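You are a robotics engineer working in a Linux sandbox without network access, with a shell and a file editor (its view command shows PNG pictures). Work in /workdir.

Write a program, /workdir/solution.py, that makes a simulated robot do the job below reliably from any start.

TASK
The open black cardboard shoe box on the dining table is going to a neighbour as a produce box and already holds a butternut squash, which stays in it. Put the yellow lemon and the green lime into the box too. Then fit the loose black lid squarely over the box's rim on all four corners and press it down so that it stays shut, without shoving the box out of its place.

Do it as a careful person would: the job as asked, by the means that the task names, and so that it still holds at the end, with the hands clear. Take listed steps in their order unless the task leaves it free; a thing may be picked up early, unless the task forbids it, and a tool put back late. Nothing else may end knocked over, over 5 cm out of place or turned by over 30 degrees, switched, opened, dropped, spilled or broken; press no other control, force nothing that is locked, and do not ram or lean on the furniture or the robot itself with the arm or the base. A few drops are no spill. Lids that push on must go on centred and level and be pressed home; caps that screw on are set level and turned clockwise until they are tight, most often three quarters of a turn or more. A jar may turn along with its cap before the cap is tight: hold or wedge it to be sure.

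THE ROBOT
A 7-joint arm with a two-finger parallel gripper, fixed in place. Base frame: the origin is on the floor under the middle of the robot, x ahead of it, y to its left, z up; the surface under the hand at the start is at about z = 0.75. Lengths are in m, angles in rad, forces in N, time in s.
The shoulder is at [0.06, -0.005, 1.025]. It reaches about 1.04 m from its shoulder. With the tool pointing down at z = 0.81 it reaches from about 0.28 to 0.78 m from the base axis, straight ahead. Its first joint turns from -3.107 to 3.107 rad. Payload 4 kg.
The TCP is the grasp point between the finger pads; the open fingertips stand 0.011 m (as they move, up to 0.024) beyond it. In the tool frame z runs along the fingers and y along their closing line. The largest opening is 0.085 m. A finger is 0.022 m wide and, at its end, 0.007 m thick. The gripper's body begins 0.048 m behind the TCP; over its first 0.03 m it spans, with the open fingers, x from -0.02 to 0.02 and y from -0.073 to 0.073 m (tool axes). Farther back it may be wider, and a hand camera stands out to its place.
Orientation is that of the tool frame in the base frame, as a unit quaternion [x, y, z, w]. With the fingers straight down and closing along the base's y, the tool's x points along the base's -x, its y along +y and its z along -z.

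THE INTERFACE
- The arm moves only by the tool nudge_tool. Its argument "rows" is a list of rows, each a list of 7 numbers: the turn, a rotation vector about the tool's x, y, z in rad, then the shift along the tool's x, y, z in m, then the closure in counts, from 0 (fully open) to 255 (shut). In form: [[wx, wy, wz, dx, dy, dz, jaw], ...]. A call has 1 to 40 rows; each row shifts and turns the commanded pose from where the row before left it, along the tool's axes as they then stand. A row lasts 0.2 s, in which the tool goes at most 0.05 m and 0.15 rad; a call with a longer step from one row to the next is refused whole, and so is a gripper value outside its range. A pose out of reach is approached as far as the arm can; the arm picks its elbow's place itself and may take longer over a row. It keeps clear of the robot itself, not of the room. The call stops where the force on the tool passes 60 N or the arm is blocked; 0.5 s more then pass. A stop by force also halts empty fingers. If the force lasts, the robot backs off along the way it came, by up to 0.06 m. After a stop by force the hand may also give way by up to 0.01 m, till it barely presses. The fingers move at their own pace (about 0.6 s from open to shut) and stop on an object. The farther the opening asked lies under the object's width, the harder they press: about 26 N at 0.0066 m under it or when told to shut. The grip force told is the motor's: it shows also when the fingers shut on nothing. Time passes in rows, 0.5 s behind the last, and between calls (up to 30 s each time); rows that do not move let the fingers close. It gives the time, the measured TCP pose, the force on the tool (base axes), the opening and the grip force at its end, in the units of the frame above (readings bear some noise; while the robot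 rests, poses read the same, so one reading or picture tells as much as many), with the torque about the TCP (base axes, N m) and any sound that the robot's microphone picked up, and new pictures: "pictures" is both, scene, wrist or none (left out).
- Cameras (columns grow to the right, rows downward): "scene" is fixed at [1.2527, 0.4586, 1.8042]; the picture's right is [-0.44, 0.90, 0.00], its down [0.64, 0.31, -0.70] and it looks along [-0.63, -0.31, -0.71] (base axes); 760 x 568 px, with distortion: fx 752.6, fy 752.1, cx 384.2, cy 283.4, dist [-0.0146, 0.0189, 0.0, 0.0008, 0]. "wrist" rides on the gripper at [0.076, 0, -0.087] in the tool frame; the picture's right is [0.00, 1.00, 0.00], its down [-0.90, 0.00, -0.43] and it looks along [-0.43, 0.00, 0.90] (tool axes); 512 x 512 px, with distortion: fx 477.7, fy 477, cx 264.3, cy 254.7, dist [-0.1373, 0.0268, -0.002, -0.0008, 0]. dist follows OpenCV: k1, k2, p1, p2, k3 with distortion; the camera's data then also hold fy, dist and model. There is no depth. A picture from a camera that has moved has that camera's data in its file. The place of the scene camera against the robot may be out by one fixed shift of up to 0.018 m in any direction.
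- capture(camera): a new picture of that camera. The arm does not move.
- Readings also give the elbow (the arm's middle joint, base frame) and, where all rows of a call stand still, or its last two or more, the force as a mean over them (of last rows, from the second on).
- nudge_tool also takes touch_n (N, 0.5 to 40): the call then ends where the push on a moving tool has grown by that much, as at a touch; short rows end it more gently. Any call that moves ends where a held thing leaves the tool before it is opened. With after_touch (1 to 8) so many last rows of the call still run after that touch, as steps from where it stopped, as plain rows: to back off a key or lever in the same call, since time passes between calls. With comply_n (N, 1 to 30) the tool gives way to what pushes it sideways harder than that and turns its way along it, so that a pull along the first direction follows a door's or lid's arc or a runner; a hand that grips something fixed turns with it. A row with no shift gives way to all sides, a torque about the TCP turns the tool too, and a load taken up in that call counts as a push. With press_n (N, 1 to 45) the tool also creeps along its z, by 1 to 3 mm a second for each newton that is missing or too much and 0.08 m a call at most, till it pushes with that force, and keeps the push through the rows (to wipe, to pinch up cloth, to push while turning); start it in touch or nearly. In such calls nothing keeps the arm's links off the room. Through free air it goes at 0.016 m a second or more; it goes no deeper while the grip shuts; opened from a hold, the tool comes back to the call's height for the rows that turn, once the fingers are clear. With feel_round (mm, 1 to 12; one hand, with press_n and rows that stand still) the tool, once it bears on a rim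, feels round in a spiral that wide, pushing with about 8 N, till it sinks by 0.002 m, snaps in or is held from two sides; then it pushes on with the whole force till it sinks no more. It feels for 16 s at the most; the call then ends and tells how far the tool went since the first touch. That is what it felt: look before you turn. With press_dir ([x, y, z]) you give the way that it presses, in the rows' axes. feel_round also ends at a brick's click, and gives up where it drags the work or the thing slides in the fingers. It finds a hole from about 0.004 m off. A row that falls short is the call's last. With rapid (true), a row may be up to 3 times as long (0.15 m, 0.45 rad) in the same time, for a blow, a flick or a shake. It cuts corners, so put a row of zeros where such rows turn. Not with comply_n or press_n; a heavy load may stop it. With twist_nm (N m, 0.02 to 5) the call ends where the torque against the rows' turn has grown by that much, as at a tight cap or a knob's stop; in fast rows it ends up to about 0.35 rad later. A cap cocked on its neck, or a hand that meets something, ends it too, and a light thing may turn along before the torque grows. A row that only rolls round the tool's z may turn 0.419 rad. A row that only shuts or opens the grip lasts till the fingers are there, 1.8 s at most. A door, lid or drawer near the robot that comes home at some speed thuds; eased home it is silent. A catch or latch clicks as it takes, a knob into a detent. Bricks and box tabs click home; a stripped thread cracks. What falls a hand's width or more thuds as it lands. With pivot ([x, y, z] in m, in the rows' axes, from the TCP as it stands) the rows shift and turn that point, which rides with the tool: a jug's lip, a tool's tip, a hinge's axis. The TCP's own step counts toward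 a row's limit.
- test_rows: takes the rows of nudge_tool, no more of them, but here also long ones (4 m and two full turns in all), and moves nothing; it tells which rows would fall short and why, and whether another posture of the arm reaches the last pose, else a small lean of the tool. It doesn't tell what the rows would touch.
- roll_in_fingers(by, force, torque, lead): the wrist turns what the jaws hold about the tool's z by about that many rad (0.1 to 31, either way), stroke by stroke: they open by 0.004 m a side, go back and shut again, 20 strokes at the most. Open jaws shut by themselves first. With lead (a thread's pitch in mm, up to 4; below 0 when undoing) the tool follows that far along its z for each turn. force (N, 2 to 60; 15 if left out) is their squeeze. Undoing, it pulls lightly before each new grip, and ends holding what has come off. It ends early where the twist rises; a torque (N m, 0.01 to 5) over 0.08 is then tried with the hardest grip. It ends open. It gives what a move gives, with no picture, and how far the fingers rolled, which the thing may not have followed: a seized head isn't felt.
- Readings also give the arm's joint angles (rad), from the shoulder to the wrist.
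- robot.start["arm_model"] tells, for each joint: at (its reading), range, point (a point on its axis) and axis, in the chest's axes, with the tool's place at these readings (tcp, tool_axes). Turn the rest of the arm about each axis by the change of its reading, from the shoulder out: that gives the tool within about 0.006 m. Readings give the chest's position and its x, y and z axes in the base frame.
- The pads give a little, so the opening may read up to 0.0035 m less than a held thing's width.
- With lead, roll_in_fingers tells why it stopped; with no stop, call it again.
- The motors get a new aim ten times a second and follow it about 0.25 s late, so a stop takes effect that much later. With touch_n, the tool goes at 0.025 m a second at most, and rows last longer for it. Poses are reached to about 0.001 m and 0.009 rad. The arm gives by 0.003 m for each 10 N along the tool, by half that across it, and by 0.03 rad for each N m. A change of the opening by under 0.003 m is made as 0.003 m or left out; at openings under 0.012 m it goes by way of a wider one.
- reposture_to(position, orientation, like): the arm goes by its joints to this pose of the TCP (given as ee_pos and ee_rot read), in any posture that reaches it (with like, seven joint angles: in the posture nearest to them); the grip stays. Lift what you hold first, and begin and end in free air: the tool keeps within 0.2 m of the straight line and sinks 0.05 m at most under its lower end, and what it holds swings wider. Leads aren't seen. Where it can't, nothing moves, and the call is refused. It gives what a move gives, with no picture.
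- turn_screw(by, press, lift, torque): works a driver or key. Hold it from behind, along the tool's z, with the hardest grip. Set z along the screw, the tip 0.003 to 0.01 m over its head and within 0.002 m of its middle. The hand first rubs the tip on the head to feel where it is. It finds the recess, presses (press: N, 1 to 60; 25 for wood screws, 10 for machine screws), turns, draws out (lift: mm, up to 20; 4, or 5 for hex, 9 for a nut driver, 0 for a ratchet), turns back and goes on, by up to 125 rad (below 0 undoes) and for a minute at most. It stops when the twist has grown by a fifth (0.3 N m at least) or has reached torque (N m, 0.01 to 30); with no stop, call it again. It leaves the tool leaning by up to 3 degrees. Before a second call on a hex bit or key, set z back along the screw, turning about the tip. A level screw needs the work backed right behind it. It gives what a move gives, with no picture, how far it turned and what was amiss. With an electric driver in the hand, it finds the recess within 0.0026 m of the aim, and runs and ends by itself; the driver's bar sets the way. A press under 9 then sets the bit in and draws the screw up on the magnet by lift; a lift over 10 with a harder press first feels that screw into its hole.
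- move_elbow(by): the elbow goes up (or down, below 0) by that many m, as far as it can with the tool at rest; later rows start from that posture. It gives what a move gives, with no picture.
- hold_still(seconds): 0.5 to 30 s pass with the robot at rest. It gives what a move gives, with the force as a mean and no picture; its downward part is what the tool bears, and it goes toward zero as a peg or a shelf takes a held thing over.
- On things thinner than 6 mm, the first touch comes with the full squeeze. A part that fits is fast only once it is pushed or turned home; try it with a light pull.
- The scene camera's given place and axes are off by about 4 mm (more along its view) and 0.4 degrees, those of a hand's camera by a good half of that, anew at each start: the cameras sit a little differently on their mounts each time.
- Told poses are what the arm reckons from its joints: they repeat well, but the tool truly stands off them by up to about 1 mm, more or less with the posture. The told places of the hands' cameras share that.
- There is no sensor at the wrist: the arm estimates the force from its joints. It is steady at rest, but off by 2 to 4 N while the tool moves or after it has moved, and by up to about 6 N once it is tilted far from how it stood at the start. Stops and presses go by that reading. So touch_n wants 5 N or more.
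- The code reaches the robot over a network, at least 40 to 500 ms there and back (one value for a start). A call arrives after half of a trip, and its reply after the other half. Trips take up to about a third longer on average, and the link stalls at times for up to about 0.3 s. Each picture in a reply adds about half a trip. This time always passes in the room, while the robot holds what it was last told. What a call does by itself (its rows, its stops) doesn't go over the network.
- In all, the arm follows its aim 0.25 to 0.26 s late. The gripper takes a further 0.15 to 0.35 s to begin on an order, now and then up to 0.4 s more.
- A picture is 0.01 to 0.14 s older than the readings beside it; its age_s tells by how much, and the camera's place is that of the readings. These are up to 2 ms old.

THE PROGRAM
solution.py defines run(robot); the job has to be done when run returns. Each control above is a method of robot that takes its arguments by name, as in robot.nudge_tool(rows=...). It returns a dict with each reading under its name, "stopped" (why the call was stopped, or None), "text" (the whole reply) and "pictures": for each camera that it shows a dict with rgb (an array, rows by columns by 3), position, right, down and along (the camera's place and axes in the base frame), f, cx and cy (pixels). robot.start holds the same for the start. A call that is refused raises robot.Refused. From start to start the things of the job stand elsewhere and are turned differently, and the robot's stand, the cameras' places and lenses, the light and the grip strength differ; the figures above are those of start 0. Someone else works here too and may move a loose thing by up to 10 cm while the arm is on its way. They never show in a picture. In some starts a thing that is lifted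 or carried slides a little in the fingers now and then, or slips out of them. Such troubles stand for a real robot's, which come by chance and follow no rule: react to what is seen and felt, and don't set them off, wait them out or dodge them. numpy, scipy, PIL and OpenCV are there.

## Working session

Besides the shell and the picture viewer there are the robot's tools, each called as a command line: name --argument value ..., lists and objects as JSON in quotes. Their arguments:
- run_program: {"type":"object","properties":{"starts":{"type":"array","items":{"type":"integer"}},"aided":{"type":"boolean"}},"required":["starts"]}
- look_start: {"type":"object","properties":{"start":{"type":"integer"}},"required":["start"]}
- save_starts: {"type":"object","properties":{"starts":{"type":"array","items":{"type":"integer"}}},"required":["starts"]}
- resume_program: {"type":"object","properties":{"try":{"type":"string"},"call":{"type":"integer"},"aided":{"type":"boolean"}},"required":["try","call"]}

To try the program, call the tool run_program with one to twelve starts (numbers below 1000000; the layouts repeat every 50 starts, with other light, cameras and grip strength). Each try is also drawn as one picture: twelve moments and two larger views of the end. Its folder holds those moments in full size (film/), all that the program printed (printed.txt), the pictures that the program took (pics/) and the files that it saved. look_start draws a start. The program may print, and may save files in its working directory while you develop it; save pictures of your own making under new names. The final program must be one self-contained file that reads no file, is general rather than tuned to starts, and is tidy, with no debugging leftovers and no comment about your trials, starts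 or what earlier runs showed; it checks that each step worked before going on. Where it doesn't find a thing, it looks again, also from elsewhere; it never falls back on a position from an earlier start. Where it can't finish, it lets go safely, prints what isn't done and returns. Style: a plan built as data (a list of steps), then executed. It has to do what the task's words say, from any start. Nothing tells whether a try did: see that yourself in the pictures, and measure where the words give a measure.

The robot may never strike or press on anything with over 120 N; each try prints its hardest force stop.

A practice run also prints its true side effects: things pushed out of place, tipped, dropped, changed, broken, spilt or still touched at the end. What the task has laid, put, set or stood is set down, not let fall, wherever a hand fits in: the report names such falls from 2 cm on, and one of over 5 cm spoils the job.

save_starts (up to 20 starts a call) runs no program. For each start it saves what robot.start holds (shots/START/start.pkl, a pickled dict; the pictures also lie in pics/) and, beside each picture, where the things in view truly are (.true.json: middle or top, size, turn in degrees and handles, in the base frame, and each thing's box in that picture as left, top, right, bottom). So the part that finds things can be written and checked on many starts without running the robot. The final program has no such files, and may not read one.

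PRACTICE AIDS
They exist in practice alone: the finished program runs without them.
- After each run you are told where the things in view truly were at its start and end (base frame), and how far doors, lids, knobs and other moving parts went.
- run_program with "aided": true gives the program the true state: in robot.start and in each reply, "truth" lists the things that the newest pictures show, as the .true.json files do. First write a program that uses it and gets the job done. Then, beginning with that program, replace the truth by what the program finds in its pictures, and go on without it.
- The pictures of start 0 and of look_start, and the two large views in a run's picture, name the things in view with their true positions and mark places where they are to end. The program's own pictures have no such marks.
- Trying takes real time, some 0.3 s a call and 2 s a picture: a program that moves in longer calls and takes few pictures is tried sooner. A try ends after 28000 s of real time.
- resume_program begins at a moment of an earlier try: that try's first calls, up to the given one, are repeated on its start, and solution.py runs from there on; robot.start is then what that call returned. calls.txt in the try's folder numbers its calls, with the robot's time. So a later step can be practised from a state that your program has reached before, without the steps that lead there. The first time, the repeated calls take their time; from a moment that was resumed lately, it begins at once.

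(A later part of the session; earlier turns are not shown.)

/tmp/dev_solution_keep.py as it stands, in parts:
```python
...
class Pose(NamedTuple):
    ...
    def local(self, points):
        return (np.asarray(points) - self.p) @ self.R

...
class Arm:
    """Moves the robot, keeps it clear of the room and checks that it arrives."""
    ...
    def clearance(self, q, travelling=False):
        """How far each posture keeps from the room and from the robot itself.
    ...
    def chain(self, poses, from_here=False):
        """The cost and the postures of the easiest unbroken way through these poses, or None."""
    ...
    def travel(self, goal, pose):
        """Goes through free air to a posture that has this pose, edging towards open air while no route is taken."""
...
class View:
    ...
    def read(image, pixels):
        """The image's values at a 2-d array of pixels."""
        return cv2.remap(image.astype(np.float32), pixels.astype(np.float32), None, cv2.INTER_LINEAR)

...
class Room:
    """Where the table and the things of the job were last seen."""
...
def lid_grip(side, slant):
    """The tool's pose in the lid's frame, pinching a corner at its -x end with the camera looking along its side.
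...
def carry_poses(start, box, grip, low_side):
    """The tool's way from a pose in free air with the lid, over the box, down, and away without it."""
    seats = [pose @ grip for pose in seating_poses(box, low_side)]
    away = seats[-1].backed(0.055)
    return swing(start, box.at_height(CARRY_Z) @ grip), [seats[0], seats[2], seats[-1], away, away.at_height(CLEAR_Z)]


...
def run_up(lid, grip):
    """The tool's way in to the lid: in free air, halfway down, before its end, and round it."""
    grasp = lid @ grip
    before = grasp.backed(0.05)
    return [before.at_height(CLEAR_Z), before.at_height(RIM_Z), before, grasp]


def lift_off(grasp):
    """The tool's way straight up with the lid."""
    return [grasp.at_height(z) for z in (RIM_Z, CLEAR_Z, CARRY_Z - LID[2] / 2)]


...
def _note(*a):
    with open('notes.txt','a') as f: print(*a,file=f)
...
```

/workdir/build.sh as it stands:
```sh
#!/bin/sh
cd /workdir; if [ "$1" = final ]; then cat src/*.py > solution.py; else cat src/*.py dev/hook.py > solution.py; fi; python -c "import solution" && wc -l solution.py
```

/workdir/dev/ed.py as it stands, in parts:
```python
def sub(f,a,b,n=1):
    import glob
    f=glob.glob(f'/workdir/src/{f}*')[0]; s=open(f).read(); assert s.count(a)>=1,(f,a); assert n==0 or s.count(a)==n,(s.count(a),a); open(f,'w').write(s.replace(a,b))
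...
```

View /workdir/runs/075_start21584/film.png

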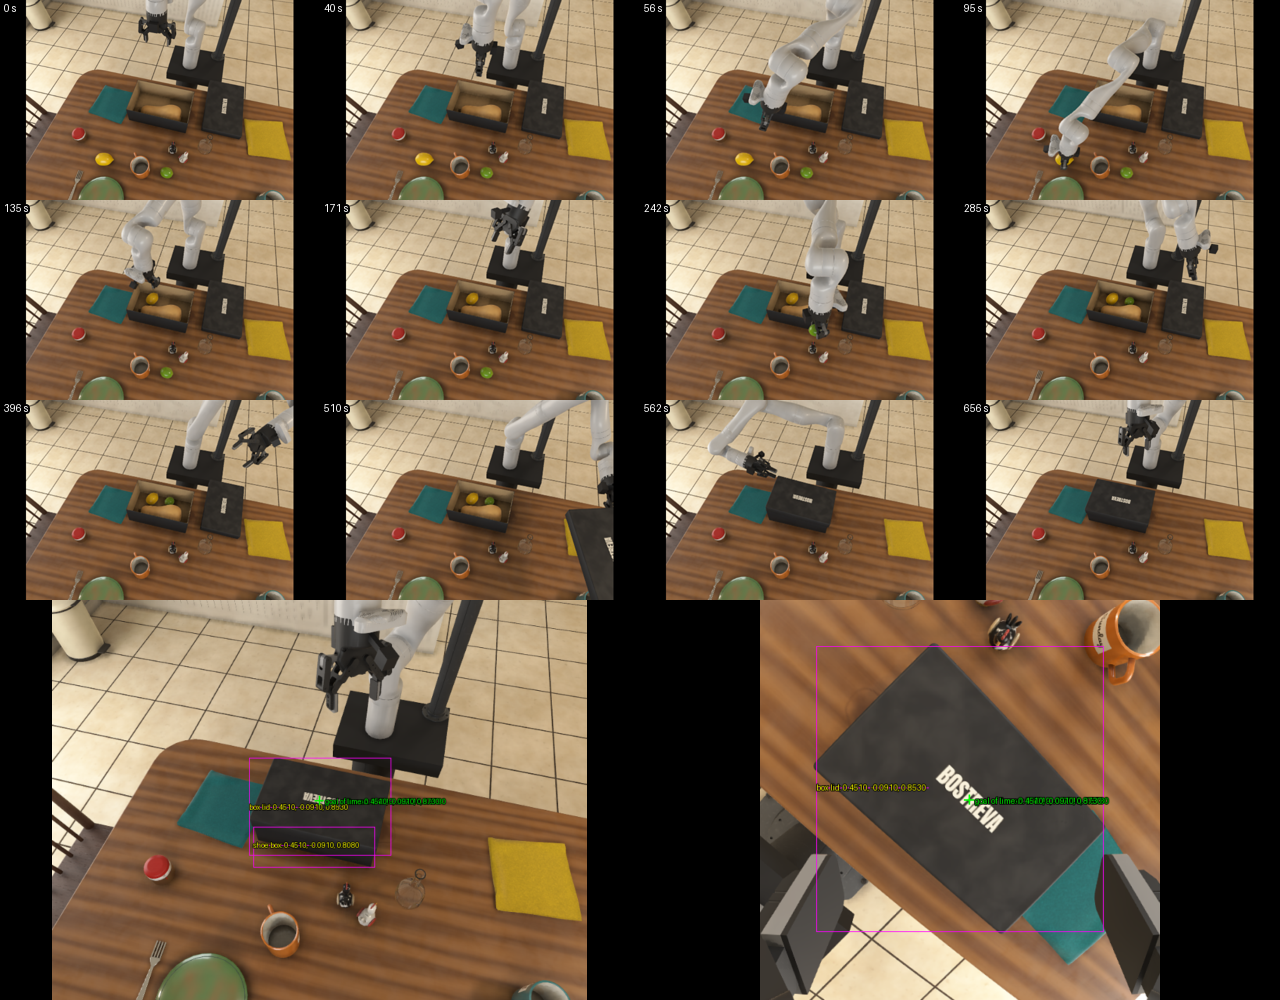

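```bash
cd /workdir; cp solution.py dev/solution_v4.py; grep -c "no way to the box" runs/*/printed.txt | grep -v ":0"; echo; ls -d runs/* | awk -F'start' '{ if ($2%50==34) print $0}' | while read d; do echo "$d $(tr '\n' '|' < $d/printed.txt | cut -c1-220)"; done; echo; cat runs/0{59,6[0-8],75}*/printed.txt | sed 's/(stopped.*//' | sort | uniq -c | sort -rn
```

```text
runs/075_start21584/printed.txt:2

runs/010_start34 6 [0.38 0.36 1.33] 4.7 0.4 [ 0.7  0.1  0.1  1.3 -0.4  1.4  1.1] [-0.1 -0.2  0.2] [ 0.004  0.002 -0.001]|9 [ 0.42 -0.05  1.33] 3.9 0.27 [ 0.3 -0.2  0.8  1.6 -0.4  1.4  1.3] [-0.2  0.1  0. ] [-0.003  0.004 -0.002]|13 [ 0.7
runs/016_start34 put the lemon into the box: the lemon is no longer under the hand|put the lemon into the box: the lemon is no longer under the hand|The lemon and the lime are in the box, and its lid is shut.|
runs/022_start34 The lemon and the lime are in the box, and its lid is shut.|
runs/026_start34 The lemon and the lime are in the box, and its lid is shut.|
runs/033_start184 The lemon and the lime are in the box, and its lid is shut.|
runs/040_start134 The lemon and the lime are in the box, and its lid is shut.|
runs/059_start3134 put the lemon into the box: the lemon is not to be seen|put the lemon into the box: the lemon is not to be seen|put the lemon into the box: the lemon is not to be seen|put the lemon into the box: the lemon is not to be s
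runs/061_start3134 The lemon and the lime are in the box, and its lid is shut.|
runs/075_start21584 lay the lid on the box: the arm finds no way to the box with the lid|lay the lid on the box: the arm finds no way to the box with the lid|The lemon and the lime are in the box, and its lid is shut.|

     94 The lemon and the lime are in the box, and its lid is shut.
      9 lay the lid on the box: the lid has tipped in the fingers
      6 put the lemon into the box: the lemon is not to be seen
      2 lay the lid on the box: the arm finds no way to the box with the lid
      2 lay the lid on the box: the arm finds no clear way
      2 grip 32.1 0.0
      1 put the lime into the box: the arm was stopped 
      1 put the lemon into the box: the lemon is no longer where it was
      1 lay the lid on the box: the arm cannot follow a straight line here
      1 grip 35.1 0.0
      1 grip 34.2 0.0
      1 grip 33.0 0.0
      1 grip 26.7 0.0
      1 grip 21.4 0.0
      1 grip 18.8 0.0
      1 [{'name': 'box lid', 'centre': [0.573, 0.042, 1.08], 'size': [0.319, 0.199, 0.036], 'yaw': -98.0, 'tilt': 1, 'foot_top_z': [1.06, 1.1]}] [0.4608, -0.0889, 1.0825] [0.0, 0.708, 0.707, 0.002] 0.0357 23.5
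      1 Not done: put the lemon into the box; put the lime into the box; lay the lid on the box; fit the lid over all four corners; press the lid shut
      1 Not done: fit the lid over all four corners; press the lid shut
```

```bash
cd /workdir && ./build.sh && cat >> solution.py <<'E'

_carry_lid=carry_lid; _K=[0]
def carry_lid(job,plan,held):
    _K[0]+=1
    arm=job.arm
    pickle.dump(dict(start=_SPY.start,reading={k:v for k,v in arm.reading.items() if k!='pictures'},aim=tuple(arm.aim),load=arm.load,
        plan=(plan.cost,tuple(plan.lid),tuple(plan.box),tuple(plan.grip),plan.side,plan.posture),edge=tuple(job.room.edge),box=tuple(job.room.box)),open(f'carry{_K[0]}.pkl','wb'))
    _note(_SPY.n,'carry from',np.round(arm.posture,2),'planned start',np.round(plan.posture,2))
    return _carry_lid(job,plan,held)
E
echo
```

```text
1929 solution.py
```

run_program --starts '[21584]' --aided true

```text
start 21584: the program ran to its end; ended at 485 s after 227 calls; force stops 0; side effects: none; picture: runs/076_start21584/film.png
truly, at the start (base frame, m): lemon middle [0.781, -0.281, 0.778], turned -75.0 degrees; shoe box middle [0.45, -0.09, 0.808], turned -90.0 degrees; lime middle [0.766, 0.018, 0.773], turned -83.0 degrees; butternut squash middle [0.485, -0.092, 0.804], turned -90.0 degrees
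truly, at the end (base frame, m): shoe box middle [0.45, -0.092, 0.808], turned -90.0 degrees; box lid middle [0.45, -0.092, 0.852], turned -90.0 degrees
truly, parts that move: dial turns from 0 (shut) to 355 (open) degrees: 0 at the start, 0 to 0 on the way, 0 at the end
The lemon and the lime are in the box, and its lid is shut.
```

```bash
cd /workdir && grep -n "plan_lid\|carry from" runs/076_start21584/notes.txt; sed -n 135,260p runs/075_start21584/calls.txt | awk '{printf "%s:%s(%s) ", $1,$4,$2}'; echo; grep -h "plan_lid" runs/0{22,26}_start34/notes.txt runs/033_start184/notes.txt runs/040_start134/notes.txt runs/061_start3134/notes.txt
```

```text
31:131 plan_lid (np.float64(38.6), 1, array([ 0.97, -0.26,  0.  ]), '[0.349  0.2406 0.786 ] yaw -0.1 up [0. 0.]', '[ 0.4487 -0.0898  0.866 ] yaw 89.9 up [0. 0.]')
35:148 carry from [ 2.26  0.75  0.5   1.87 -2.22 -1.65  2.23] planned start [ 1.83  0.99 -0.3   1.74 -2.16 -2.02  1.77]
135:reposture_to(301.4) 136:reposture_to(304.9) 137:reposture_to(308.7) 138:reposture_to(312.3) 139:capture(312.9) 140:test_rows(313.7) 141:nudge_tool(316.3) 142:capture(316.9) 143:test_rows(318.7) 144:nudge_tool(320.7) 145:nudge_tool(323.9) 146:capture(324.4) 147:test_rows(326.1) 148:nudge_tool(328.2) 149:test_rows(328.8) 150:nudge_tool(333.3) 151:nudge_tool(335.8) 152:test_rows(337.8) 153:nudge_tool(339.0) 154:capture(339.6) 155:test_rows(341.3) 156:nudge_tool(348.9) 157:nudge_tool(351.5) 158:test_rows(352.1) 159:nudge_tool(353.5) 160:test_rows(354.1) 161:nudge_tool(356.7) 162:nudge_tool(358.7) 163:reposture_to(362.7) 164:reposture_to(366.6) 165:capture(367.0) 166:reposture_to(370.9) 167:capture(371.5) 168:reposture_to(376.1) 169:capture(376.7) 170:reposture_to(380.7) 171:capture(381.2) 172:reposture_to(385.1) 173:capture(385.6) 174:reposture_to(396.5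) 175:reposture_to(399.4) 176:capture(400.0) 177:test_rows(400.8) 178:nudge_tool(403.3) 179:capture(404.1) 180:test_rows(405.9) 181:nudge_tool(408.1) 182:nudge_tool(410.9) 183:capture(411.4) 184:test_rows(413.2) 185:nudge_tool(415.2) 186:test_rows(415.7) 187:nudge_tool(420.6) 188:nudge_tool(423.0) 189:reposture_to(424.4) 190:capture(424.9) 191:test_rows(426.7) 192:nudge_tool(434.1) 193:nudge_tool(437.1) 194:test_rows(437.6) 195:nudge_tool(439.0) 196:test_rows(439.5) 197:nudge_tool(442.3) 198:nudge_tool(444.4) 199:reposture_to(448.3) 200:reposture_to(451.4) 201:capture(452.0) 202:reposture_to(455.3) 203:capture(455.8) 204:reposture_to(460.5) 205:capture(461.1) 206:reposture_to(464.9) 207:capture(465.5) 208:capture(466.4) 209:reposture_to(469.6) 210:capture(470.1) 211:reposture_to(480.4) 212:reposture_to(483.2) 213:capture(483.8) 214:test_rows(484.6) 215:nudge_tool(487.2) 216:capture(487.8) 217:test_rows(489.6) 218:nudge_tool(491.9) 219:nudge_tool(494.5) 220:capture(495.0) 221:test_rows(496.9) 222:nudge_tool(498.9) 223:test_rows(499.4) 224:nudge_tool(504.1) 225:reposture_to(507.6) 226:reposture_to(510.1) 227:reposture_to(512.8) 228:reposture_to(515.6) 229:reposture_to(518.5) 230:reposture_to(521.5) 231:reposture_to(524.5) 232:reposture_to(527.4) 233:reposture_to(530.1) 234:capture(530.7) 235:capture(532.4) 236:test_rows(533.2) 237:nudge_tool(536.9) 238:capture(537.4) 239:test_rows(539.2) 240:nudge_tool(542.4) 241:capture(543.0) 242:test_rows(544.7) 243:nudge_tool(546.5) 244:test_rows(547.0) 245:nudge_tool(549.4) 246:test_rows(550.0) 247:nudge_tool(552.4) 248:nudge_tool(554.8) 249:test_rows(555.3) 250:nudge_tool(557.5) 251:test_rows(558.0) 252:nudge_tool(562.4) 253:test_rows(563.0) 254:nudge_tool(564.2) 255:test_rows(564.8) 256:nudge_tool(566.3) 257:nudge_tool(569.0) 258:reposture_to(572.8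) 259:reposture_to(576.2) 260:reposture_to(579.6) 
27 plan_lid (np.float64(25.2), 1, array([1., 0., 0.]), '[0.3496 0.2422 0.786 ] yaw -0.1 up [0. 0.]', '[ 0.4503 -0.0893  0.866 ] yaw -90.0 up [0. 0.]')
127 plan_lid (np.float64(44.8), 1, array([ 0.98, -0.17,  0.  ]), '[0.3494 0.2415 0.786 ] yaw -0.1 up [0. 0.]', '[ 0.4498 -0.0896  0.866 ] yaw 90.0 up [0. 0.]')
126 plan_lid (np.float64(35.6), 1, array([ 0.97, -0.26,  0.  ]), '[0.3494 0.2384 0.786 ] yaw -0.0 up [0. 0.]', '[ 0.449  -0.0918  0.866 ] yaw 90.0 up [0. 0.]')
136 plan_lid (np.float64(35.8), 1, array([ 0.97, -0.26,  0.  ]), '[0.3489 0.238  0.786 ] yaw 0.1 up [0. 0.]', '[ 0.4489 -0.092   0.866 ] yaw 90.0 up [0. 0.]')
132 plan_lid (np.float64(38.7), 1, array([ 0.98, -0.17,  0.  ]), '[0.3492 0.2405 0.786 ] yaw -0.0 up [0. 0.]', '[ 0.4495 -0.0908  0.866 ] yaw 90.0 up [0. 0.]')
```

```bash
cd /workdir && cat > solution.py <<'E'
def run(robot):
    s=robot.start
    print(s['joint angles'],s['ee_pos'],s['ee_rot'],s['gripper_width'])
E
echo
```

```text
(no output)
```

resume_program --try "075_start21584" --call 150

```text
start 21584: the program ran to its end; ended at 334 s after 0 calls; force stops 0; side effects: shoe box/cap is still touched; picture: runs/077_start21584/film.png
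truly, at the start (base frame, m): lemon middle [0.781, -0.281, 0.778], turned -75.0 degrees; shoe box middle [0.45, -0.09, 0.808], turned -90.0 degrees; lime middle [0.766, 0.018, 0.773], turned -83.0 degrees; butternut squash middle [0.485, -0.092, 0.804], turned -90.0 degrees
truly, at the end (base frame, m): lemon middle [0.399, -0.153, 0.782], turned -29.0 degrees; shoe box middle [0.45, -0.09, 0.808], turned -90.0 degrees; lime middle [0.392, -0.058, 0.777], turned -24.0 degrees; box lid middle [0.349, 0.237, 1.08], turned 179.0 degrees
truly, parts that move: dial turns from 0 (shut) to 355 (open) degrees: 0 at the start, 0 to 0 on the way, 0 at the end
[2.217, 0.693, 0.358, 1.944, -2.147, -1.669, 2.142] [0.1999, 0.3344, 1.0818] [0.542, 0.454, 0.453, 0.543] 0.0356
```

resume_program --try "075_start21584" --call 187

```text
start 21584: the program ran to its end; ended at 418 s after 0 calls; force stops 0; side effects: shoe box/cap is still touched; picture: runs/078_start21584/film.png
truly, at the start (base frame, m): lemon middle [0.781, -0.281, 0.778], turned -75.0 degrees; shoe box middle [0.45, -0.09, 0.808], turned -90.0 degrees; lime middle [0.766, 0.018, 0.773], turned -83.0 degrees; butternut squash middle [0.485, -0.092, 0.804], turned -90.0 degrees
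truly, at the end (base frame, m): lemon middle [0.399, -0.153, 0.782], turned -29.0 degrees; shoe box middle [0.45, -0.09, 0.808], turned -90.0 degrees; lime middle [0.392, -0.058, 0.777], turned -24.0 degrees; box lid middle [0.349, 0.237, 1.08], turned 179.0 degrees; napkin middle [0.47, 0.469, 0.752], its own corners [[0.556, 0.584, 0.751], [0.55, 0.583, 0.752], [0.553, 0.576, 0.753], [0.556, 0.573, 0.754]], 26% lying open
[2.26, 0.757, 0.51, 1.852, -2.234, -1.653, 2.246] [0.2008, 0.3366, 1.082] [0.565, 0.425, 0.425, 0.565] 0.0356
```

```bash
cd /workdir && ./build.sh final
```

```text
1872 solution.py
```

```bash
cd /workdir && cat > dev/carrytest.py <<'E'
import sys,pickle,numpy as np,time
sys.path.insert(0,'/workdir')
import solution as S
from scipy.spatial.transform import Rotation
D=pickle.load(open('runs/076_start21584/carry1.pkl','rb'))
class R: start=D['start']
room=S.Room(); room.edge=S.Pose(*D['edge']); room.box=S.Pose(*D['box'])
arm=S.Arm(R,room); arm.load=D['load']
cost,lid,box,grip,side,post=D['plan']; lid,box,grip=(S.Pose(*x) for x in (lid,box,grip))
cases=[(D['reading']['joint angles'],D['reading']['ee_pos'],D['reading']['ee_rot'],-15),
([2.217, 0.693, 0.358, 1.944, -2.147, -1.669, 2.142],[0.1999, 0.3344, 1.0818],[0.542, 0.454, 0.453, 0.543],-10),
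([2.26, 0.757, 0.51, 1.852, -2.234, -1.653, 2.246],[0.2008, 0.3366, 1.082],[0.565, 0.425, 0.425, 0.565],-15)]
for q,p,r,sl in cases:
    arm.reading=dict(D['reading'],**{'joint angles':q,'ee_pos':p,'ee_rot':r}); arm.aim=arm.pose
    g=S.lid_grip(side,np.radians(sl))
    arm.load=np.column_stack([g.local(S.LID_BALLS), np.full(len(S.LID_BALLS), 0.03)])
    carry,landing=S.carry_poses(arm.aim,box,g,side)
    print('clear here',arm.clearance(np.array([q])).round(3))
    for name,pre in (('plain',[]),('self',[arm.aim])):
        ok=[]
        for k in range(8):
            w=arm.chain(pre+carry+landing,from_here=True); ok.append(w and round(w[0],1))
            if w: W=w
        print(name,ok)
    # where does it break
    print([sum(arm.chain((carry+landing)[:n],from_here=True) is not None for _ in range(3)) for n in range(1,15)])
    if any(ok): print(np.round(W[1],2)); print(arm.clearance(np.array(W[1])).round(3))
E
python dev/carrytest.py
```

```text
clear here [-0.033]
plain [np.float64(11.9), None, None, None, np.float64(12.0), np.float64(11.5), None, np.float64(12.0)]
self [None, None, None, None, None, None, None, None]
[3, 3, 3, 3, 3, 3, 3, 3, 2, 2, 1, 2, 2, 3]
clear here [-0.039]
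plain [None, np.float64(13.6), np.float64(13.6), None, None, np.float64(13.5), np.float64(13.6), np.float64(13.6)]
self [None, np.float64(17.3), None, None, np.float64(17.1), None, np.float64(17.6), np.float64(17.7)]
[3, 3, 3, 3, 3, 3, 3, 3, 1, 1, 3, 1, 1, 2]
[[ 1.82  0.69 -0.22  1.93 -2.05 -1.97  1.96]
 [ 1.52  0.69 -0.15  1.92 -1.58 -1.69  2.11]
 [ 1.17  0.69 -0.16  1.93 -1.13 -1.42  2.1 ]
 [ 0.81  0.68 -0.17  1.94 -0.64 -1.2   1.97]
 [ 0.44  0.68 -0.2   1.95 -0.08 -1.06  1.74]
 [ 0.09  0.69 -0.21  1.93  0.52 -1.04  1.44]
 [-0.32  0.73 -0.31  1.86  1.12 -1.1   1.17]
 [-0.76  0.82 -0.48  1.73  1.7  -1.24  0.91]
 [-1.16  0.94 -0.62  1.53  2.2  -1.54  0.68]
 [-1.51  1.09 -0.77  1.24  2.58 -2.01  0.53]
 [-1.47  1.13 -0.63  1.36  2.75 -1.84  0.92]
 [-1.46  1.18 -0.55  1.38  2.73 -1.76  1.  ]
 [-1.4   1.21 -0.49  1.3   2.73 -1.81  0.91]
 [-1.44  1.29 -0.57  1.08  2.79 -1.96  0.81]
 [-1.5   1.22 -0.73  1.09  2.8  -1.99  0.66]]
[0.007 0.063 0.113 0.145 0.151 0.151 0.15  0.148 0.145 0.135 0.144 0.121
 0.117 0.126 0.144]
clear here [-0.033]
plain [None, np.float64(11.6), None, None, None, None, np.float64(11.4), None]
self [np.float64(15.6), np.float64(15.5), None, None, None, None, None, None]
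[3, 3, 3, 3, 3, 3, 3, 3, 2, 3, 2, 1, 2, 1]
[[ 1.81  0.72 -0.18  1.83 -2.09 -2.    2.01]
 [ 1.51  0.71 -0.11  1.86 -1.63 -1.69  2.14]
 [ 1.17  0.7  -0.09  1.89 -1.19 -1.41  2.11]
 [ 0.81  0.68 -0.1   1.93 -0.7  -1.19  1.96]
 [ 0.45  0.68 -0.13  1.94 -0.14 -1.06  1.72]
 [ 0.04  0.69 -0.21  1.93  0.46 -1.03  1.47]
 [-0.34  0.72 -0.28  1.86  1.06 -1.1   1.18]
 [-0.8   0.81 -0.47  1.74  1.65 -1.21  0.93]
 [-1.22  0.93 -0.66  1.56  2.18 -1.47  0.69]
 [-1.59  1.09 -0.84  1.32  2.59 -1.91  0.51]
 [-1.56  1.14 -0.7   1.42  2.75 -1.75  0.9 ]
 [-1.53  1.18 -0.58  1.44  2.71 -1.69  1.  ]
 [-1.45  1.19 -0.49  1.37  2.7  -1.74  0.94]
 [-1.48  1.25 -0.52  1.17  2.74 -1.89  0.86]
 [-1.54  1.17 -0.66  1.18  2.74 -1.92  0.72]]
[0.009 0.064 0.113 0.145 0.151 0.151 0.15  0.147 0.145 0.135 0.143 0.121
 0.116 0.125 0.144]
```

```bash
cd /workdir && cat dev/ed.py && python - <<'E'
import sys; sys.path.insert(0,'dev')
from ed import sub
sub('20','''    def chain(self, poses, from_here=False):
        """The cost and the postures of the easiest unbroken way through these poses, or None."""
''','''    def chain(self, poses, from_here=False, hints=()):
        """The cost and the postures of the easiest unbroken way through these poses, or None.

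        The hints are postures that are likely to lie near it.
        """
''')
sub('20','seeds = np.vstack([last, near + self','seeds = np.vstack([last, *hints, near + self')
sub('60','''    posture: np.ndarray
''','''    postures: list
''')
sub('60','lid, box, grip, side, way[1][0]))','lid, box, grip, side, way[1]))')
sub('70','arm.travel(plan.posture, above)','arm.travel(plan.postures[0], above)')
sub('70','way = arm.chain(carry + ahead, from_here=True)','way = arm.chain(carry + ahead, from_here=True, hints=plan.postures)')
E
./build.sh final && python /tmp/tidy.py && cat > dev/carrytest2.py <<'E'
exec(open('dev/carrytest.py').read().split('for q,p,r,sl in cases')[0])
room.lid=lid
for q,p,r,sl in cases:
    res=[]
    for k in range(6):
        arm.load=S.NO_LOAD; room.lid=lid
        arm.reading=dict(D['reading'],**{'joint angles':[0.3,-0.2,0.8,1.6,-0.4,1.4,1.3]})
        g=S.lid_grip(side,np.radians(sl))
        taking=S.run_up(lid,g)+S.lift_off(lid@g); c,l=S.carry_poses(taking[-1],box,g,side)
        w0=arm.chain(taking+c+l)
        if not w0: res.append('noplan'); continue
        room.lid=None
        arm.reading=dict(D['reading'],**{'joint angles':q,'ee_pos':p,'ee_rot':r}); arm.aim=arm.pose
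        arm.load=np.column_stack([g.local(S.LID_BALLS), np.full(len(S.LID_BALLS), 0.03)])
        carry,landing=S.carry_poses(arm.aim,box,g,side)
        res.append([int(arm.chain(carry+landing,from_here=True,hints=w0[1]) is not None) for _ in range(4)])
    print(sl,res)
E
python dev/carrytest2.py
```

```text
def sub(f,a,b,n=1):
    import glob
    f=glob.glob(f'/workdir/src/{f}*')[0]; s=open(f).read(); assert s.count(a)>=1,(f,a); assert n==0 or s.count(a)==n,(s.count(a),a); open(f,'w').write(s.replace(a,b))
def rep(f,start,end,new):
    import glob
    f=glob.glob(f'/workdir/src/{f}*')[0]; s=open(f).read(); i=s.index(start); j=s.index(end,i+1) if end else len(s); open(f,'w').write(s[:i]+new+s[j:])
1875 solution.py
unused def run
[]
[(1854, 'print(f"{goal}: {trouble}")'), (1873, 'print("Not done:", "; ".join(left.goal for left in PLAN[i:]))'), (1875, 'print("The lemon and the lime are in the box, and its lid is shut.")')]
-15 [[1, 1, 1, 1], [1, 1, 1, 1], [1, 1, 1, 1], [1, 1, 1, 1], 'noplan', 'noplan']
-10 [[1, 1, 1, 1], 'noplan', [1, 1, 1, 1], [1, 1, 1, 1], [1, 1, 1, 1], [1, 1, 1, 1]]
-15 [[1, 1, 1, 1], [1, 1, 1, 1], [1, 1, 1, 1], [1, 1, 1, 1], [1, 1, 1, 1], [1, 1, 1, 1]]
```

run_program --starts '[26634,26596,26597,26598,26599,26600,26601,26602,26603,26604,26605,26606]' --aided false

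```text
start 26634: the program ran to its end; ended at 428 s after 245 calls; force stops 0; side effects: none; picture: runs/079_start26634/film.png
truly, at the start (base frame, m): lemon middle [0.781, -0.281, 0.778], turned -75.0 degrees; shoe box middle [0.45, -0.09, 0.808], turned -90.0 degrees; lime middle [0.766, 0.018, 0.773], turned -83.0 degrees; butternut squash middle [0.485, -0.092, 0.804], turned -90.0 degrees
truly, at the end (base frame, m): shoe box middle [0.45, -0.092, 0.808], turned -90.0 degrees; box lid middle [0.45, -0.092, 0.853], turned -90.0 degrees
truly, parts that move: dial turns from 0 (shut) to 355 (open) degrees: 0 at the start, 0 to 0 on the way, 0 at the end
The lemon and the lime are in the box, and its lid is shut.

start 26596: the program ran to its end; ended at 392 s after 215 calls; force stops 0; side effects: none; picture: runs/079_start26596/film.png
truly, at the start (base frame, m): lemon middle [0.796, -0.17, 0.778], turned 73.0 degrees; shoe box middle [0.5, 0.06, 0.808], turned -90.0 degrees; lime middle [0.697, 0.001, 0.773], turned 111.0 degrees; butternut squash middle [0.535, 0.058, 0.804], turned -90.0 degrees; napkin middle [0.52, -0.221, 0.752], its own corners [[0.63, -0.129, 0.751], [0.623, -0.128, 0.752], [0.625, -0.136, 0.753], [0.627, -0.139, 0.754]], 26% lying open; hen shaker middle [0.7, 0.17, 0.784], turned -80.0 degrees
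truly, at the end (base frame, m): shoe box middle [0.501, 0.059, 0.808], turned -90.0 degrees; box lid middle [0.501, 0.059, 0.853], turned -90.0 degrees
truly, parts that move: dial turns from 0 (shut) to 355 (open) degrees: 0 at the start, 0 to 0 on the way, 0 at the end
The lemon and the lime are in the box, and its lid is shut.

start 26597: the program ran to its end; ended at 477 s after 252 calls; force stops 0; side effects: none; picture: runs/079_start26597/film.png
truly, at the start (base frame, m): lemon middle [0.81, -0.067, 0.778], turned 47.0 degrees; shoe box middle [0.55, 0.16, 0.808], turned -90.0 degrees; lime middle [0.733, 0.031, 0.773], turned -12.0 degrees; butternut squash middle [0.585, 0.158, 0.804], turned -90.0 degrees
truly, at the end (base frame, m): shoe box middle [0.551, 0.16, 0.808], turned -90.0 degrees; box lid middle [0.551, 0.159, 0.853], turned -90.0 degrees
truly, parts that move: dial turns from 0 (shut) to 355 (open) degrees: 0 at the start, 0 to 0 on the way, 0 at the end
lay the lid on the box: the lid has tipped in the fingers
The lemon and the lime are in the box, and its lid is shut.

start 26598: the program ran to its end; ended at 346 s after 213 calls; force stops 0; side effects: none; picture: runs/079_start26598/film.png
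truly, at the start (base frame, m): lemon middle [0.734, -0.144, 0.778], turned -168.0 degrees; shoe box middle [0.55, 0.11, 0.808], turned -90.0 degrees; lime middle [0.828, -0.051, 0.773], turned 162.0 degrees; butternut squash middle [0.585, 0.108, 0.804], turned -90.0 degrees; box lid middle [0.45, 0.44, 0.768], turned 180.0 degrees
truly, at the end (base frame, m): shoe box middle [0.551, 0.107, 0.808], turned -90.0 degrees; box lid middle [0.551, 0.107, 0.853], turned -90.0 degrees
truly, parts that move: dial turns from 0 (shut) to 355 (open) degrees: 0 at the start, 0 to 0 on the way, 0 at the end
The lemon and the lime are in the box, and its lid is shut.

start 26599: the program ran to its end; ended at 335 s after 210 calls; force stops 0; side effects: none; picture: runs/079_start26599/film.png
truly, at the start (base frame, m): lemon middle [0.673, -0.071, 0.778], turned 36.0 degrees; shoe box middle [0.45, 0.11, 0.808], turned -90.0 degrees; lime middle [0.778, 0.247, 0.773], turned 140.0 degrees
truly, at the end (base frame, m): shoe box middle [0.451, 0.108, 0.808], turned -90.0 degrees; box lid middle [0.451, 0.108, 0.853], turned -90.0 degrees
truly, parts that move: dial turns from 0 (shut) to 355 (open) degrees: 0 at the start, 0 to 0 on the way, 0 at the end
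The lemon and the lime are in the box, and its lid is shut.

start 26600: the program ran to its end; ended at 358 s after 213 calls; force stops 0; side effects: none; picture: runs/079_start26600/film.png
truly, at the start (base frame, m): lemon middle [0.71, 0.013, 0.778], turned -163.0 degrees; shoe box middle [0.55, 0.06, 0.808], turned -90.0 degrees; lime middle [0.715, -0.158, 0.773], turned 65.0 degrees; butternut squash middle [0.585, 0.059, 0.804], turned -90.0 degrees; box lid middle [0.45, 0.39, 0.768], turned -180.0 degrees
truly, at the end (base frame, m): shoe box middle [0.551, 0.059, 0.808], turned -90.0 degrees; box lid middle [0.551, 0.059, 0.853], turned -90.0 degrees
truly, parts that move: dial turns from 0 (shut) to 355 (open) degrees: 0 at the start, 0 to 0 on the way, 0 at the end
The lemon and the lime are in the box, and its lid is shut.

start 26601: the program ran to its end; ended at 459 s after 251 calls; force stops 0; side effects: none; picture: runs/079_start26601/film.png
truly, at the start (base frame, m): lemon middle [0.703, -0.193, 0.778], turned -80.0 degrees; shoe box middle [0.5, 0.06, 0.808], turned -90.0 degrees; lime middle [0.794, -0.095, 0.773], turned -145.0 degrees; butternut squash middle [0.535, 0.058, 0.804], turned -90.0 degrees; napkin middle [0.52, -0.221, 0.752], its own corners [[0.63, -0.129, 0.751], [0.623, -0.128, 0.752], [0.625, -0.136, 0.753], [0.627, -0.139, 0.754]], 26% lying open
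truly, at the end (base frame, m): shoe box middle [0.501, 0.059, 0.808], turned -90.0 degrees; box lid middle [0.501, 0.059, 0.853], turned -90.0 degrees
truly, parts that move: dial turns from 0 (shut) to 355 (open) degrees: 0 at the start, 0 to 0 on the way, 0 at the end
lay the lid on the box: the lid has tipped in the fingers
The lemon and the lime are in the box, and its lid is shut.

start 26602: the program ran to its end; ended at 342 s after 212 calls; force stops 0; side effects: none; picture: runs/079_start26602/film.png
truly, at the start (base frame, m): lemon middle [0.718, 0.089, 0.778], turned 41.0 degrees; shoe box middle [0.55, 0.16, 0.808], turned -90.0 degrees; lime middle [0.824, 0.016, 0.773], turned 16.0 degrees; napkin middle [0.57, -0.121, 0.752], its own corners [[0.68, -0.029, 0.751], [0.673, -0.028, 0.752], [0.675, -0.035, 0.753], [0.677, -0.039, 0.754]], 26% lying open
truly, at the end (base frame, m): shoe box middle [0.551, 0.16, 0.808], turned -90.0 degrees; box lid middle [0.551, 0.16, 0.852], turned -90.0 degrees
truly, parts that move: dial turns from 0 (shut) to 355 (open) degrees: 0 at the start, 0 to 0 on the way, 0 at the end
The lemon and the lime are in the box, and its lid is shut.

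start 26603: the program ran to its end; ended at 351 s after 219 calls; force stops 0; side effects: none; picture: runs/079_start26603/film.png
truly, at the start (base frame, m): lemon middle [0.855, -0.11, 0.778], turned 114.0 degrees; shoe box middle [0.55, 0.11, 0.808], turned -90.0 degrees; lime middle [0.684, -0.017, 0.773], turned 92.0 degrees
truly, at the end (base frame, m): shoe box middle [0.551, 0.108, 0.808], turned -90.0 degrees; box lid middle [0.551, 0.108, 0.853], turned -90.0 degrees
truly, parts that move: dial turns from 0 (shut) to 355 (open) degrees: 0 at the start, 0 to 0 on the way, 0 at the end
The lemon and the lime are in the box, and its lid is shut.

start 26604: the program ran to its end; ended at 362 s after 212 calls; force stops 0; side effects: none; picture: runs/079_start26604/film.png
truly, at the start (base frame, m): lemon middle [0.728, -0.032, 0.778], turned 12.0 degrees; shoe box middle [0.55, 0.06, 0.808], turned -90.0 degrees; lime middle [0.829, -0.162, 0.773], turned -110.0 degrees; box lid middle [0.45, 0.39, 0.768], turned 180.0 degrees
truly, at the end (base frame, m): shoe box middle [0.551, 0.059, 0.808], turned -90.0 degrees; box lid middle [0.551, 0.059, 0.853], turned -90.0 degrees
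truly, parts that move: dial turns from 0 (shut) to 355 (open) degrees: 0 at the start, 0 to 0 on the way, 0 at the end
The lemon and the lime are in the box, and its lid is shut.

start 26605: the program ran to its end; ended at 430 s after 217 calls; force stops 0; side effects: none; picture: runs/079_start26605/film.png
truly, at the start (base frame, m): lemon middle [0.716, 0.052, 0.778], turned 19.0 degrees; shoe box middle [0.55, 0.16, 0.808], turned -90.0 degrees; lime middle [0.743, -0.104, 0.773], turned 32.0 degrees; napkin middle [0.57, -0.121, 0.752], its own corners [[0.68, -0.029, 0.751], [0.673, -0.028, 0.752], [0.675, -0.036, 0.753], [0.677, -0.039, 0.754]], 26% lying open
truly, at the end (base frame, m): shoe box middle [0.551, 0.157, 0.808], turned -90.0 degrees; box lid middle [0.551, 0.156, 0.853], turned -90.0 degrees
truly, parts that move: dial turns from 0 (shut) to 355 (open) degrees: 0 at the start, 0 to 0 on the way, 0 at the end
The lemon and the lime are in the box, and its lid is shut.

start 26606: the program ran to its end; ended at 427 s after 248 calls; force stops 0; side effects: none; picture: runs/079_start26606/film.png
truly, at the start (base frame, m): lemon middle [0.81, -0.103, 0.778], turned -115.0 degrees; shoe box middle [0.55, 0.06, 0.808], turned -90.0 degrees; lime middle [0.751, 0.077, 0.773], turned 90.0 degrees
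truly, at the end (base frame, m): shoe box middle [0.551, 0.059, 0.808], turned -90.0 degrees; box lid middle [0.551, 0.059, 0.853], turned -90.0 degrees
truly, parts that move: dial turns from 0 (shut) to 355 (open) degrees: 0 at the start, 0 to 0 on the way, 0 at the end
lay the lid on the box: the lid has tipped in the fingers
The lemon and the lime are in the box, and its lid is shut.
```

View /workdir/runs/079_start26606/film.png

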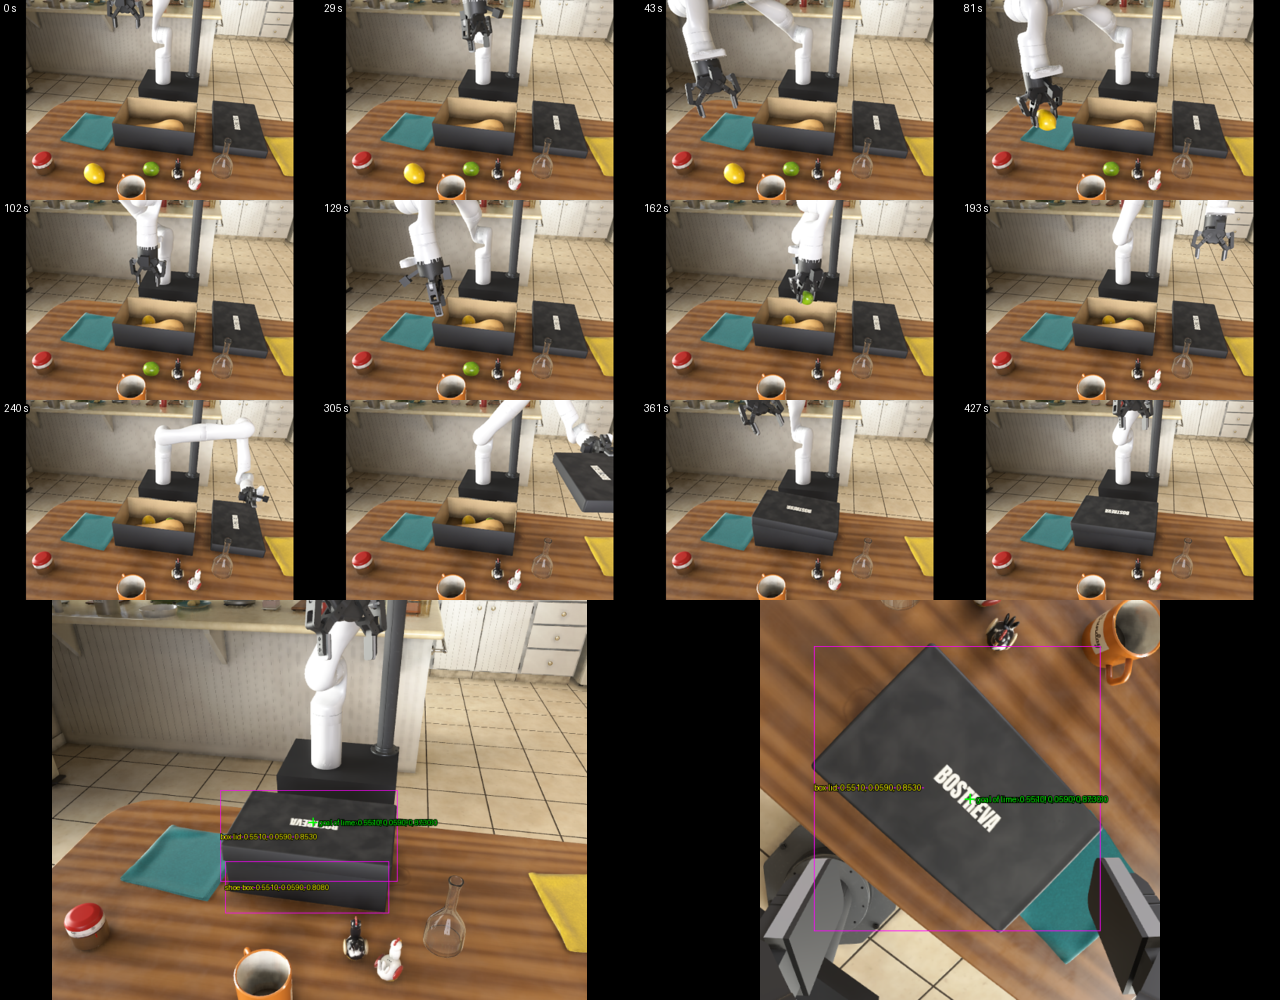

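run_program --starts '[31607,31608,31610,31612,31614,31615,31617,31619,31623,31624,31627,31631]' --aided false

```text
start 31607: the program ran to its end; ended at 380 s after 225 calls; force stops 0; side effects: none; picture: runs/080_start31607/film.png
truly, at the start (base frame, m): lemon middle [0.829, -0.093, 0.778], turned -85.0 degrees; shoe box middle [0.5, 0.16, 0.808], turned -90.0 degrees; lime middle [0.821, 0.291, 0.773], turned -108.0 degrees; napkin middle [0.52, -0.121, 0.752], its own corners [[0.63, -0.029, 0.751], [0.623, -0.028, 0.752], [0.625, -0.035, 0.753], [0.627, -0.039, 0.754]], 26% lying open
truly, at the end (base frame, m): shoe box middle [0.501, 0.16, 0.808], turned -90.0 degrees; box lid middle [0.501, 0.159, 0.853], turned -90.0 degrees
truly, parts that move: dial turns from 0 (shut) to 355 (open) degrees: 0 at the start, 0 to 0 on the way, 0 at the end
The lemon and the lime are in the box, and its lid is shut.

start 31608: the program ran to its end; ended at 444 s after 214 calls; force stops 0; side effects: none; picture: runs/080_start31608/film.png
truly, at the start (base frame, m): lemon middle [0.823, -0.177, 0.778], turned -100.0 degrees; shoe box middle [0.5, 0.06, 0.808], turned -90.0 degrees; lime middle [0.696, 0.056, 0.773], turned 112.0 degrees; butternut squash middle [0.535, 0.059, 0.804], turned -90.0 degrees
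truly, at the end (base frame, m): shoe box middle [0.501, 0.06, 0.808], turned -90.0 degrees; box lid middle [0.501, 0.059, 0.853], turned -90.0 degrees
truly, parts that move: dial turns from 0 (shut) to 355 (open) degrees: 0 at the start, 0 to 0 on the way, 0 at the end
The lemon and the lime are in the box, and its lid is shut.

start 31610: the program ran to its end; ended at 520 s after 281 calls; force stops 0; side effects: none; picture: runs/080_start31610/film.png
truly, at the start (base frame, m): lemon middle [0.831, -0.064, 0.778], turned 2.0 degrees; shoe box middle [0.5, 0.11, 0.808], turned -90.0 degrees; lime middle [0.648, 0.074, 0.773], turned -177.0 degrees; butternut squash middle [0.535, 0.108, 0.804], turned -90.0 degrees
truly, at the end (base frame, m): shoe box middle [0.5, 0.108, 0.808], turned -90.0 degrees; box lid middle [0.5, 0.108, 0.852], turned -90.0 degrees
truly, parts that move: dial turns from 0 (shut) to 355 (open) degrees: 0 at the start, 0 to 0 on the way, 0 at the end
lay the lid on the box: the lid does not show clearly in the fingers
The lemon and the lime are in the box, and its lid is shut.

start 31612: the program ran to its end; ended at 341 s after 215 calls; force stops 0; side effects: none; picture: runs/080_start31612/film.png
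truly, at the start (base frame, m): lemon middle [0.737, -0.021, 0.778], turned -110.0 degrees; shoe box middle [0.55, 0.06, 0.808], turned -90.0 degrees; lime middle [0.843, -0.134, 0.773], turned 61.0 degrees
truly, at the end (base frame, m): shoe box middle [0.551, 0.059, 0.808], turned -90.0 degrees; box lid middle [0.551, 0.059, 0.852], turned -90.0 degrees
truly, parts that move: dial turns from 0 (shut) to 355 (open) degrees: 0 at the start, 0 to 0 on the way, 0 at the end
The lemon and the lime are in the box, and its lid is shut.

start 31614: the program ran to its end; ended at 354 s after 221 calls; force stops 0; side effects: none; picture: runs/080_start31614/film.png
truly, at the start (base frame, m): lemon middle [0.721, -0.124, 0.778], turned 110.0 degrees; shoe box middle [0.5, 0.11, 0.808], turned -90.0 degrees; lime middle [0.656, 0.145, 0.773], turned 143.0 degrees; butternut squash middle [0.535, 0.109, 0.804], turned -90.0 degrees
truly, at the end (base frame, m): shoe box middle [0.501, 0.109, 0.808], turned -90.0 degrees; box lid middle [0.501, 0.109, 0.853], turned -90.0 degrees
truly, parts that move: dial turns from 0 (shut) to 355 (open) degrees: 0 at the start, 0 to 0 on the way, 0 at the end
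The lemon and the lime are in the box, and its lid is shut.

start 31615: the program ran to its end; ended at 483 s after 252 calls; force stops 0; side effects: none; picture: runs/080_start31615/film.png
truly, at the start (base frame, m): lemon middle [0.79, 0.045, 0.778], turned -84.0 degrees; shoe box middle [0.6, 0.16, 0.808], turned -90.0 degrees; lime middle [0.772, 0.185, 0.773], turned -75.0 degrees
truly, at the end (base frame, m): shoe box middle [0.601, 0.158, 0.808], turned -90.0 degrees; box lid middle [0.601, 0.158, 0.852], turned -90.0 degrees
truly, parts that move: dial turns from 0 (shut) to 355 (open) degrees: 0 at the start, 0 to 0 on the way, 0 at the end
lay the lid on the box: the lid has tipped in the fingers
The lemon and the lime are in the box, and its lid is shut.

start 31617: the program ran to its end; ended at 368 s after 221 calls; force stops 0; side effects: none; picture: runs/080_start31617/film.png
truly, at the start (base frame, m): lemon middle [0.867, -0.125, 0.778], turned 112.0 degrees; shoe box middle [0.55, 0.06, 0.808], turned -90.0 degrees; lime middle [0.701, -0.065, 0.773], turned -153.0 degrees; butternut squash middle [0.585, 0.058, 0.804], turned -90.0 degrees
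truly, at the end (base frame, m): shoe box middle [0.551, 0.059, 0.808], turned -90.0 degrees; box lid middle [0.551, 0.059, 0.853], turned -90.0 degrees
truly, parts that move: dial turns from 0 (shut) to 355 (open) degrees: 0 at the start, 0 to 0 on the way, 0 at the end
The lemon and the lime are in the box, and its lid is shut.

start 31619: the program ran to its end; ended at 347 s after 214 calls; force stops 0; side effects: none; picture: runs/080_start31619/film.png
truly, at the start (base frame, m): lemon middle [0.879, -0.043, 0.778], turned 23.0 degrees; shoe box middle [0.6, 0.16, 0.808], turned -90.0 degrees; lime middle [0.744, 0.09, 0.773], turned 8.0 degrees; napkin middle [0.62, -0.121, 0.752], its own corners [[0.73, -0.029, 0.751], [0.723, -0.028, 0.752], [0.725, -0.036, 0.753], [0.727, -0.039, 0.754]], 26% lying open
truly, at the end (base frame, m): shoe box middle [0.601, 0.158, 0.808], turned -90.0 degrees; box lid middle [0.601, 0.158, 0.853], turned -90.0 degrees
truly, parts that move: dial turns from 0 (shut) to 355 (open) degrees: 0 at the start, 0 to 0 on the way, 0 at the end
The lemon and the lime are in the box, and its lid is shut.

start 31623: the program ran to its end; ended at 387 s after 222 calls; force stops 0; side effects: none; picture: runs/080_start31623/film.png
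truly, at the start (base frame, m): lemon middle [0.717, -0.197, 0.778], turned 14.0 degrees; shoe box middle [0.45, 0.01, 0.808], turned -90.0 degrees; lime middle [0.808, 0.131, 0.773], turned 63.0 degrees; box lid middle [0.35, 0.34, 0.768], turned 180.0 degrees; bud vase middle [0.6, 0.27, 0.825], turned 180.0 degrees; butternut squash middle [0.485, 0.008, 0.804], turned -90.0 degrees
truly, at the end (base frame, m): shoe box middle [0.451, 0.009, 0.808], turned -90.0 degrees; box lid middle [0.451, 0.009, 0.853], turned -90.0 degrees
truly, parts that move: dial turns from 0 (shut) to 355 (open) degrees: 0 at the start, 0 to 0 on the way, 0 at the end
The lemon and the lime are in the box, and its lid is shut.

start 31624: the program ran to its end; ended at 381 s after 243 calls; force stops 0; side effects: none; picture: runs/080_start31624/film.png
truly, at the start (base frame, m): lemon middle [0.919, -0.119, 0.778], turned -98.0 degrees; shoe box middle [0.6, 0.06, 0.808], turned -90.0 degrees; lime middle [0.789, 0.07, 0.773], turned -148.0 degrees; box lid middle [0.5, 0.39, 0.768], turned 180.0 degrees
truly, at the end (base frame, m): shoe box middle [0.601, 0.059, 0.808], turned -90.0 degrees; box lid middle [0.601, 0.059, 0.852], turned -90.0 degrees
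truly, parts that move: dial turns from 0 (shut) to 355 (open) degrees: 0 at the start, 0 to 0 on the way, 0 at the end
The lemon and the lime are in the box, and its lid is shut.

start 31627: the program ran to its end; ended at 353 s after 213 calls; force stops 0; side effects: none; picture: runs/080_start31627/film.png
truly, at the start (base frame, m): lemon middle [0.834, -0.101, 0.778], turned 40.0 degrees; shoe box middle [0.5, 0.11, 0.808], turned -90.0 degrees; lime middle [0.672, 0.114, 0.773], turned 116.0 degrees; napkin middle [0.52, -0.171, 0.752], its own corners [[0.63, -0.079, 0.751], [0.623, -0.078, 0.752], [0.625, -0.085, 0.753], [0.627, -0.089, 0.754]], 26% lying open
truly, at the end (base frame, m): shoe box middle [0.501, 0.11, 0.808], turned -90.0 degrees; box lid middle [0.501, 0.11, 0.853], turned -90.0 degrees
truly, parts that move: dial turns from 0 (shut) to 355 (open) degrees: 0 at the start, 0 to 0 on the way, 0 at the end
The lemon and the lime are in the box, and its lid is shut.

start 31631: the program ran to its end; ended at 348 s after 218 calls; force stops 0; side effects: none; picture: runs/080_start31631/film.png
truly, at the start (base frame, m): lemon middle [0.846, -0.086, 0.778], turned 165.0 degrees; shoe box middle [0.55, 0.16, 0.808], turned -90.0 degrees; lime middle [0.702, 0.078, 0.773], turned -94.0 degrees
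truly, at the end (base frame, m): shoe box middle [0.551, 0.16, 0.808], turned -90.0 degrees; box lid middle [0.551, 0.16, 0.852], turned -90.0 degrees
truly, parts that move: dial turns from 0 (shut) to 355 (open) degrees: 0 at the start, 0 to 0 on the way, 0 at the end
The lemon and the lime are in the box, and its lid is shut.
```

```bash
cd /workdir && cmp solution.py runs/080_start31631/solution.py && cmp solution.py runs/079_start26634/solution.py && echo "same as tested"; grep -n "open(\|pickle\|truth\|notes\|_SPY" solution.py; python /tmp/tidy.py; cp solution.py dev/solution_v5.py; cat runs/079*/printed.txt runs/080*/printed.txt | sort | uniq -c
```

```text
same as tested
unused def run
[]
[(1854, 'print(f"{goal}: {trouble}")'), (1873, 'print("Not done:", "; ".join(left.goal for left in PLAN[i:]))'), (1875, 'print("The lemon and the lime are in the box, and its lid is shut.")')]
     24 The lemon and the lime are in the box, and its lid is shut.
      1 lay the lid on the box: the lid does not show clearly in the fingers
      4 lay the lid on the box: the lid has tipped in the fingers
```

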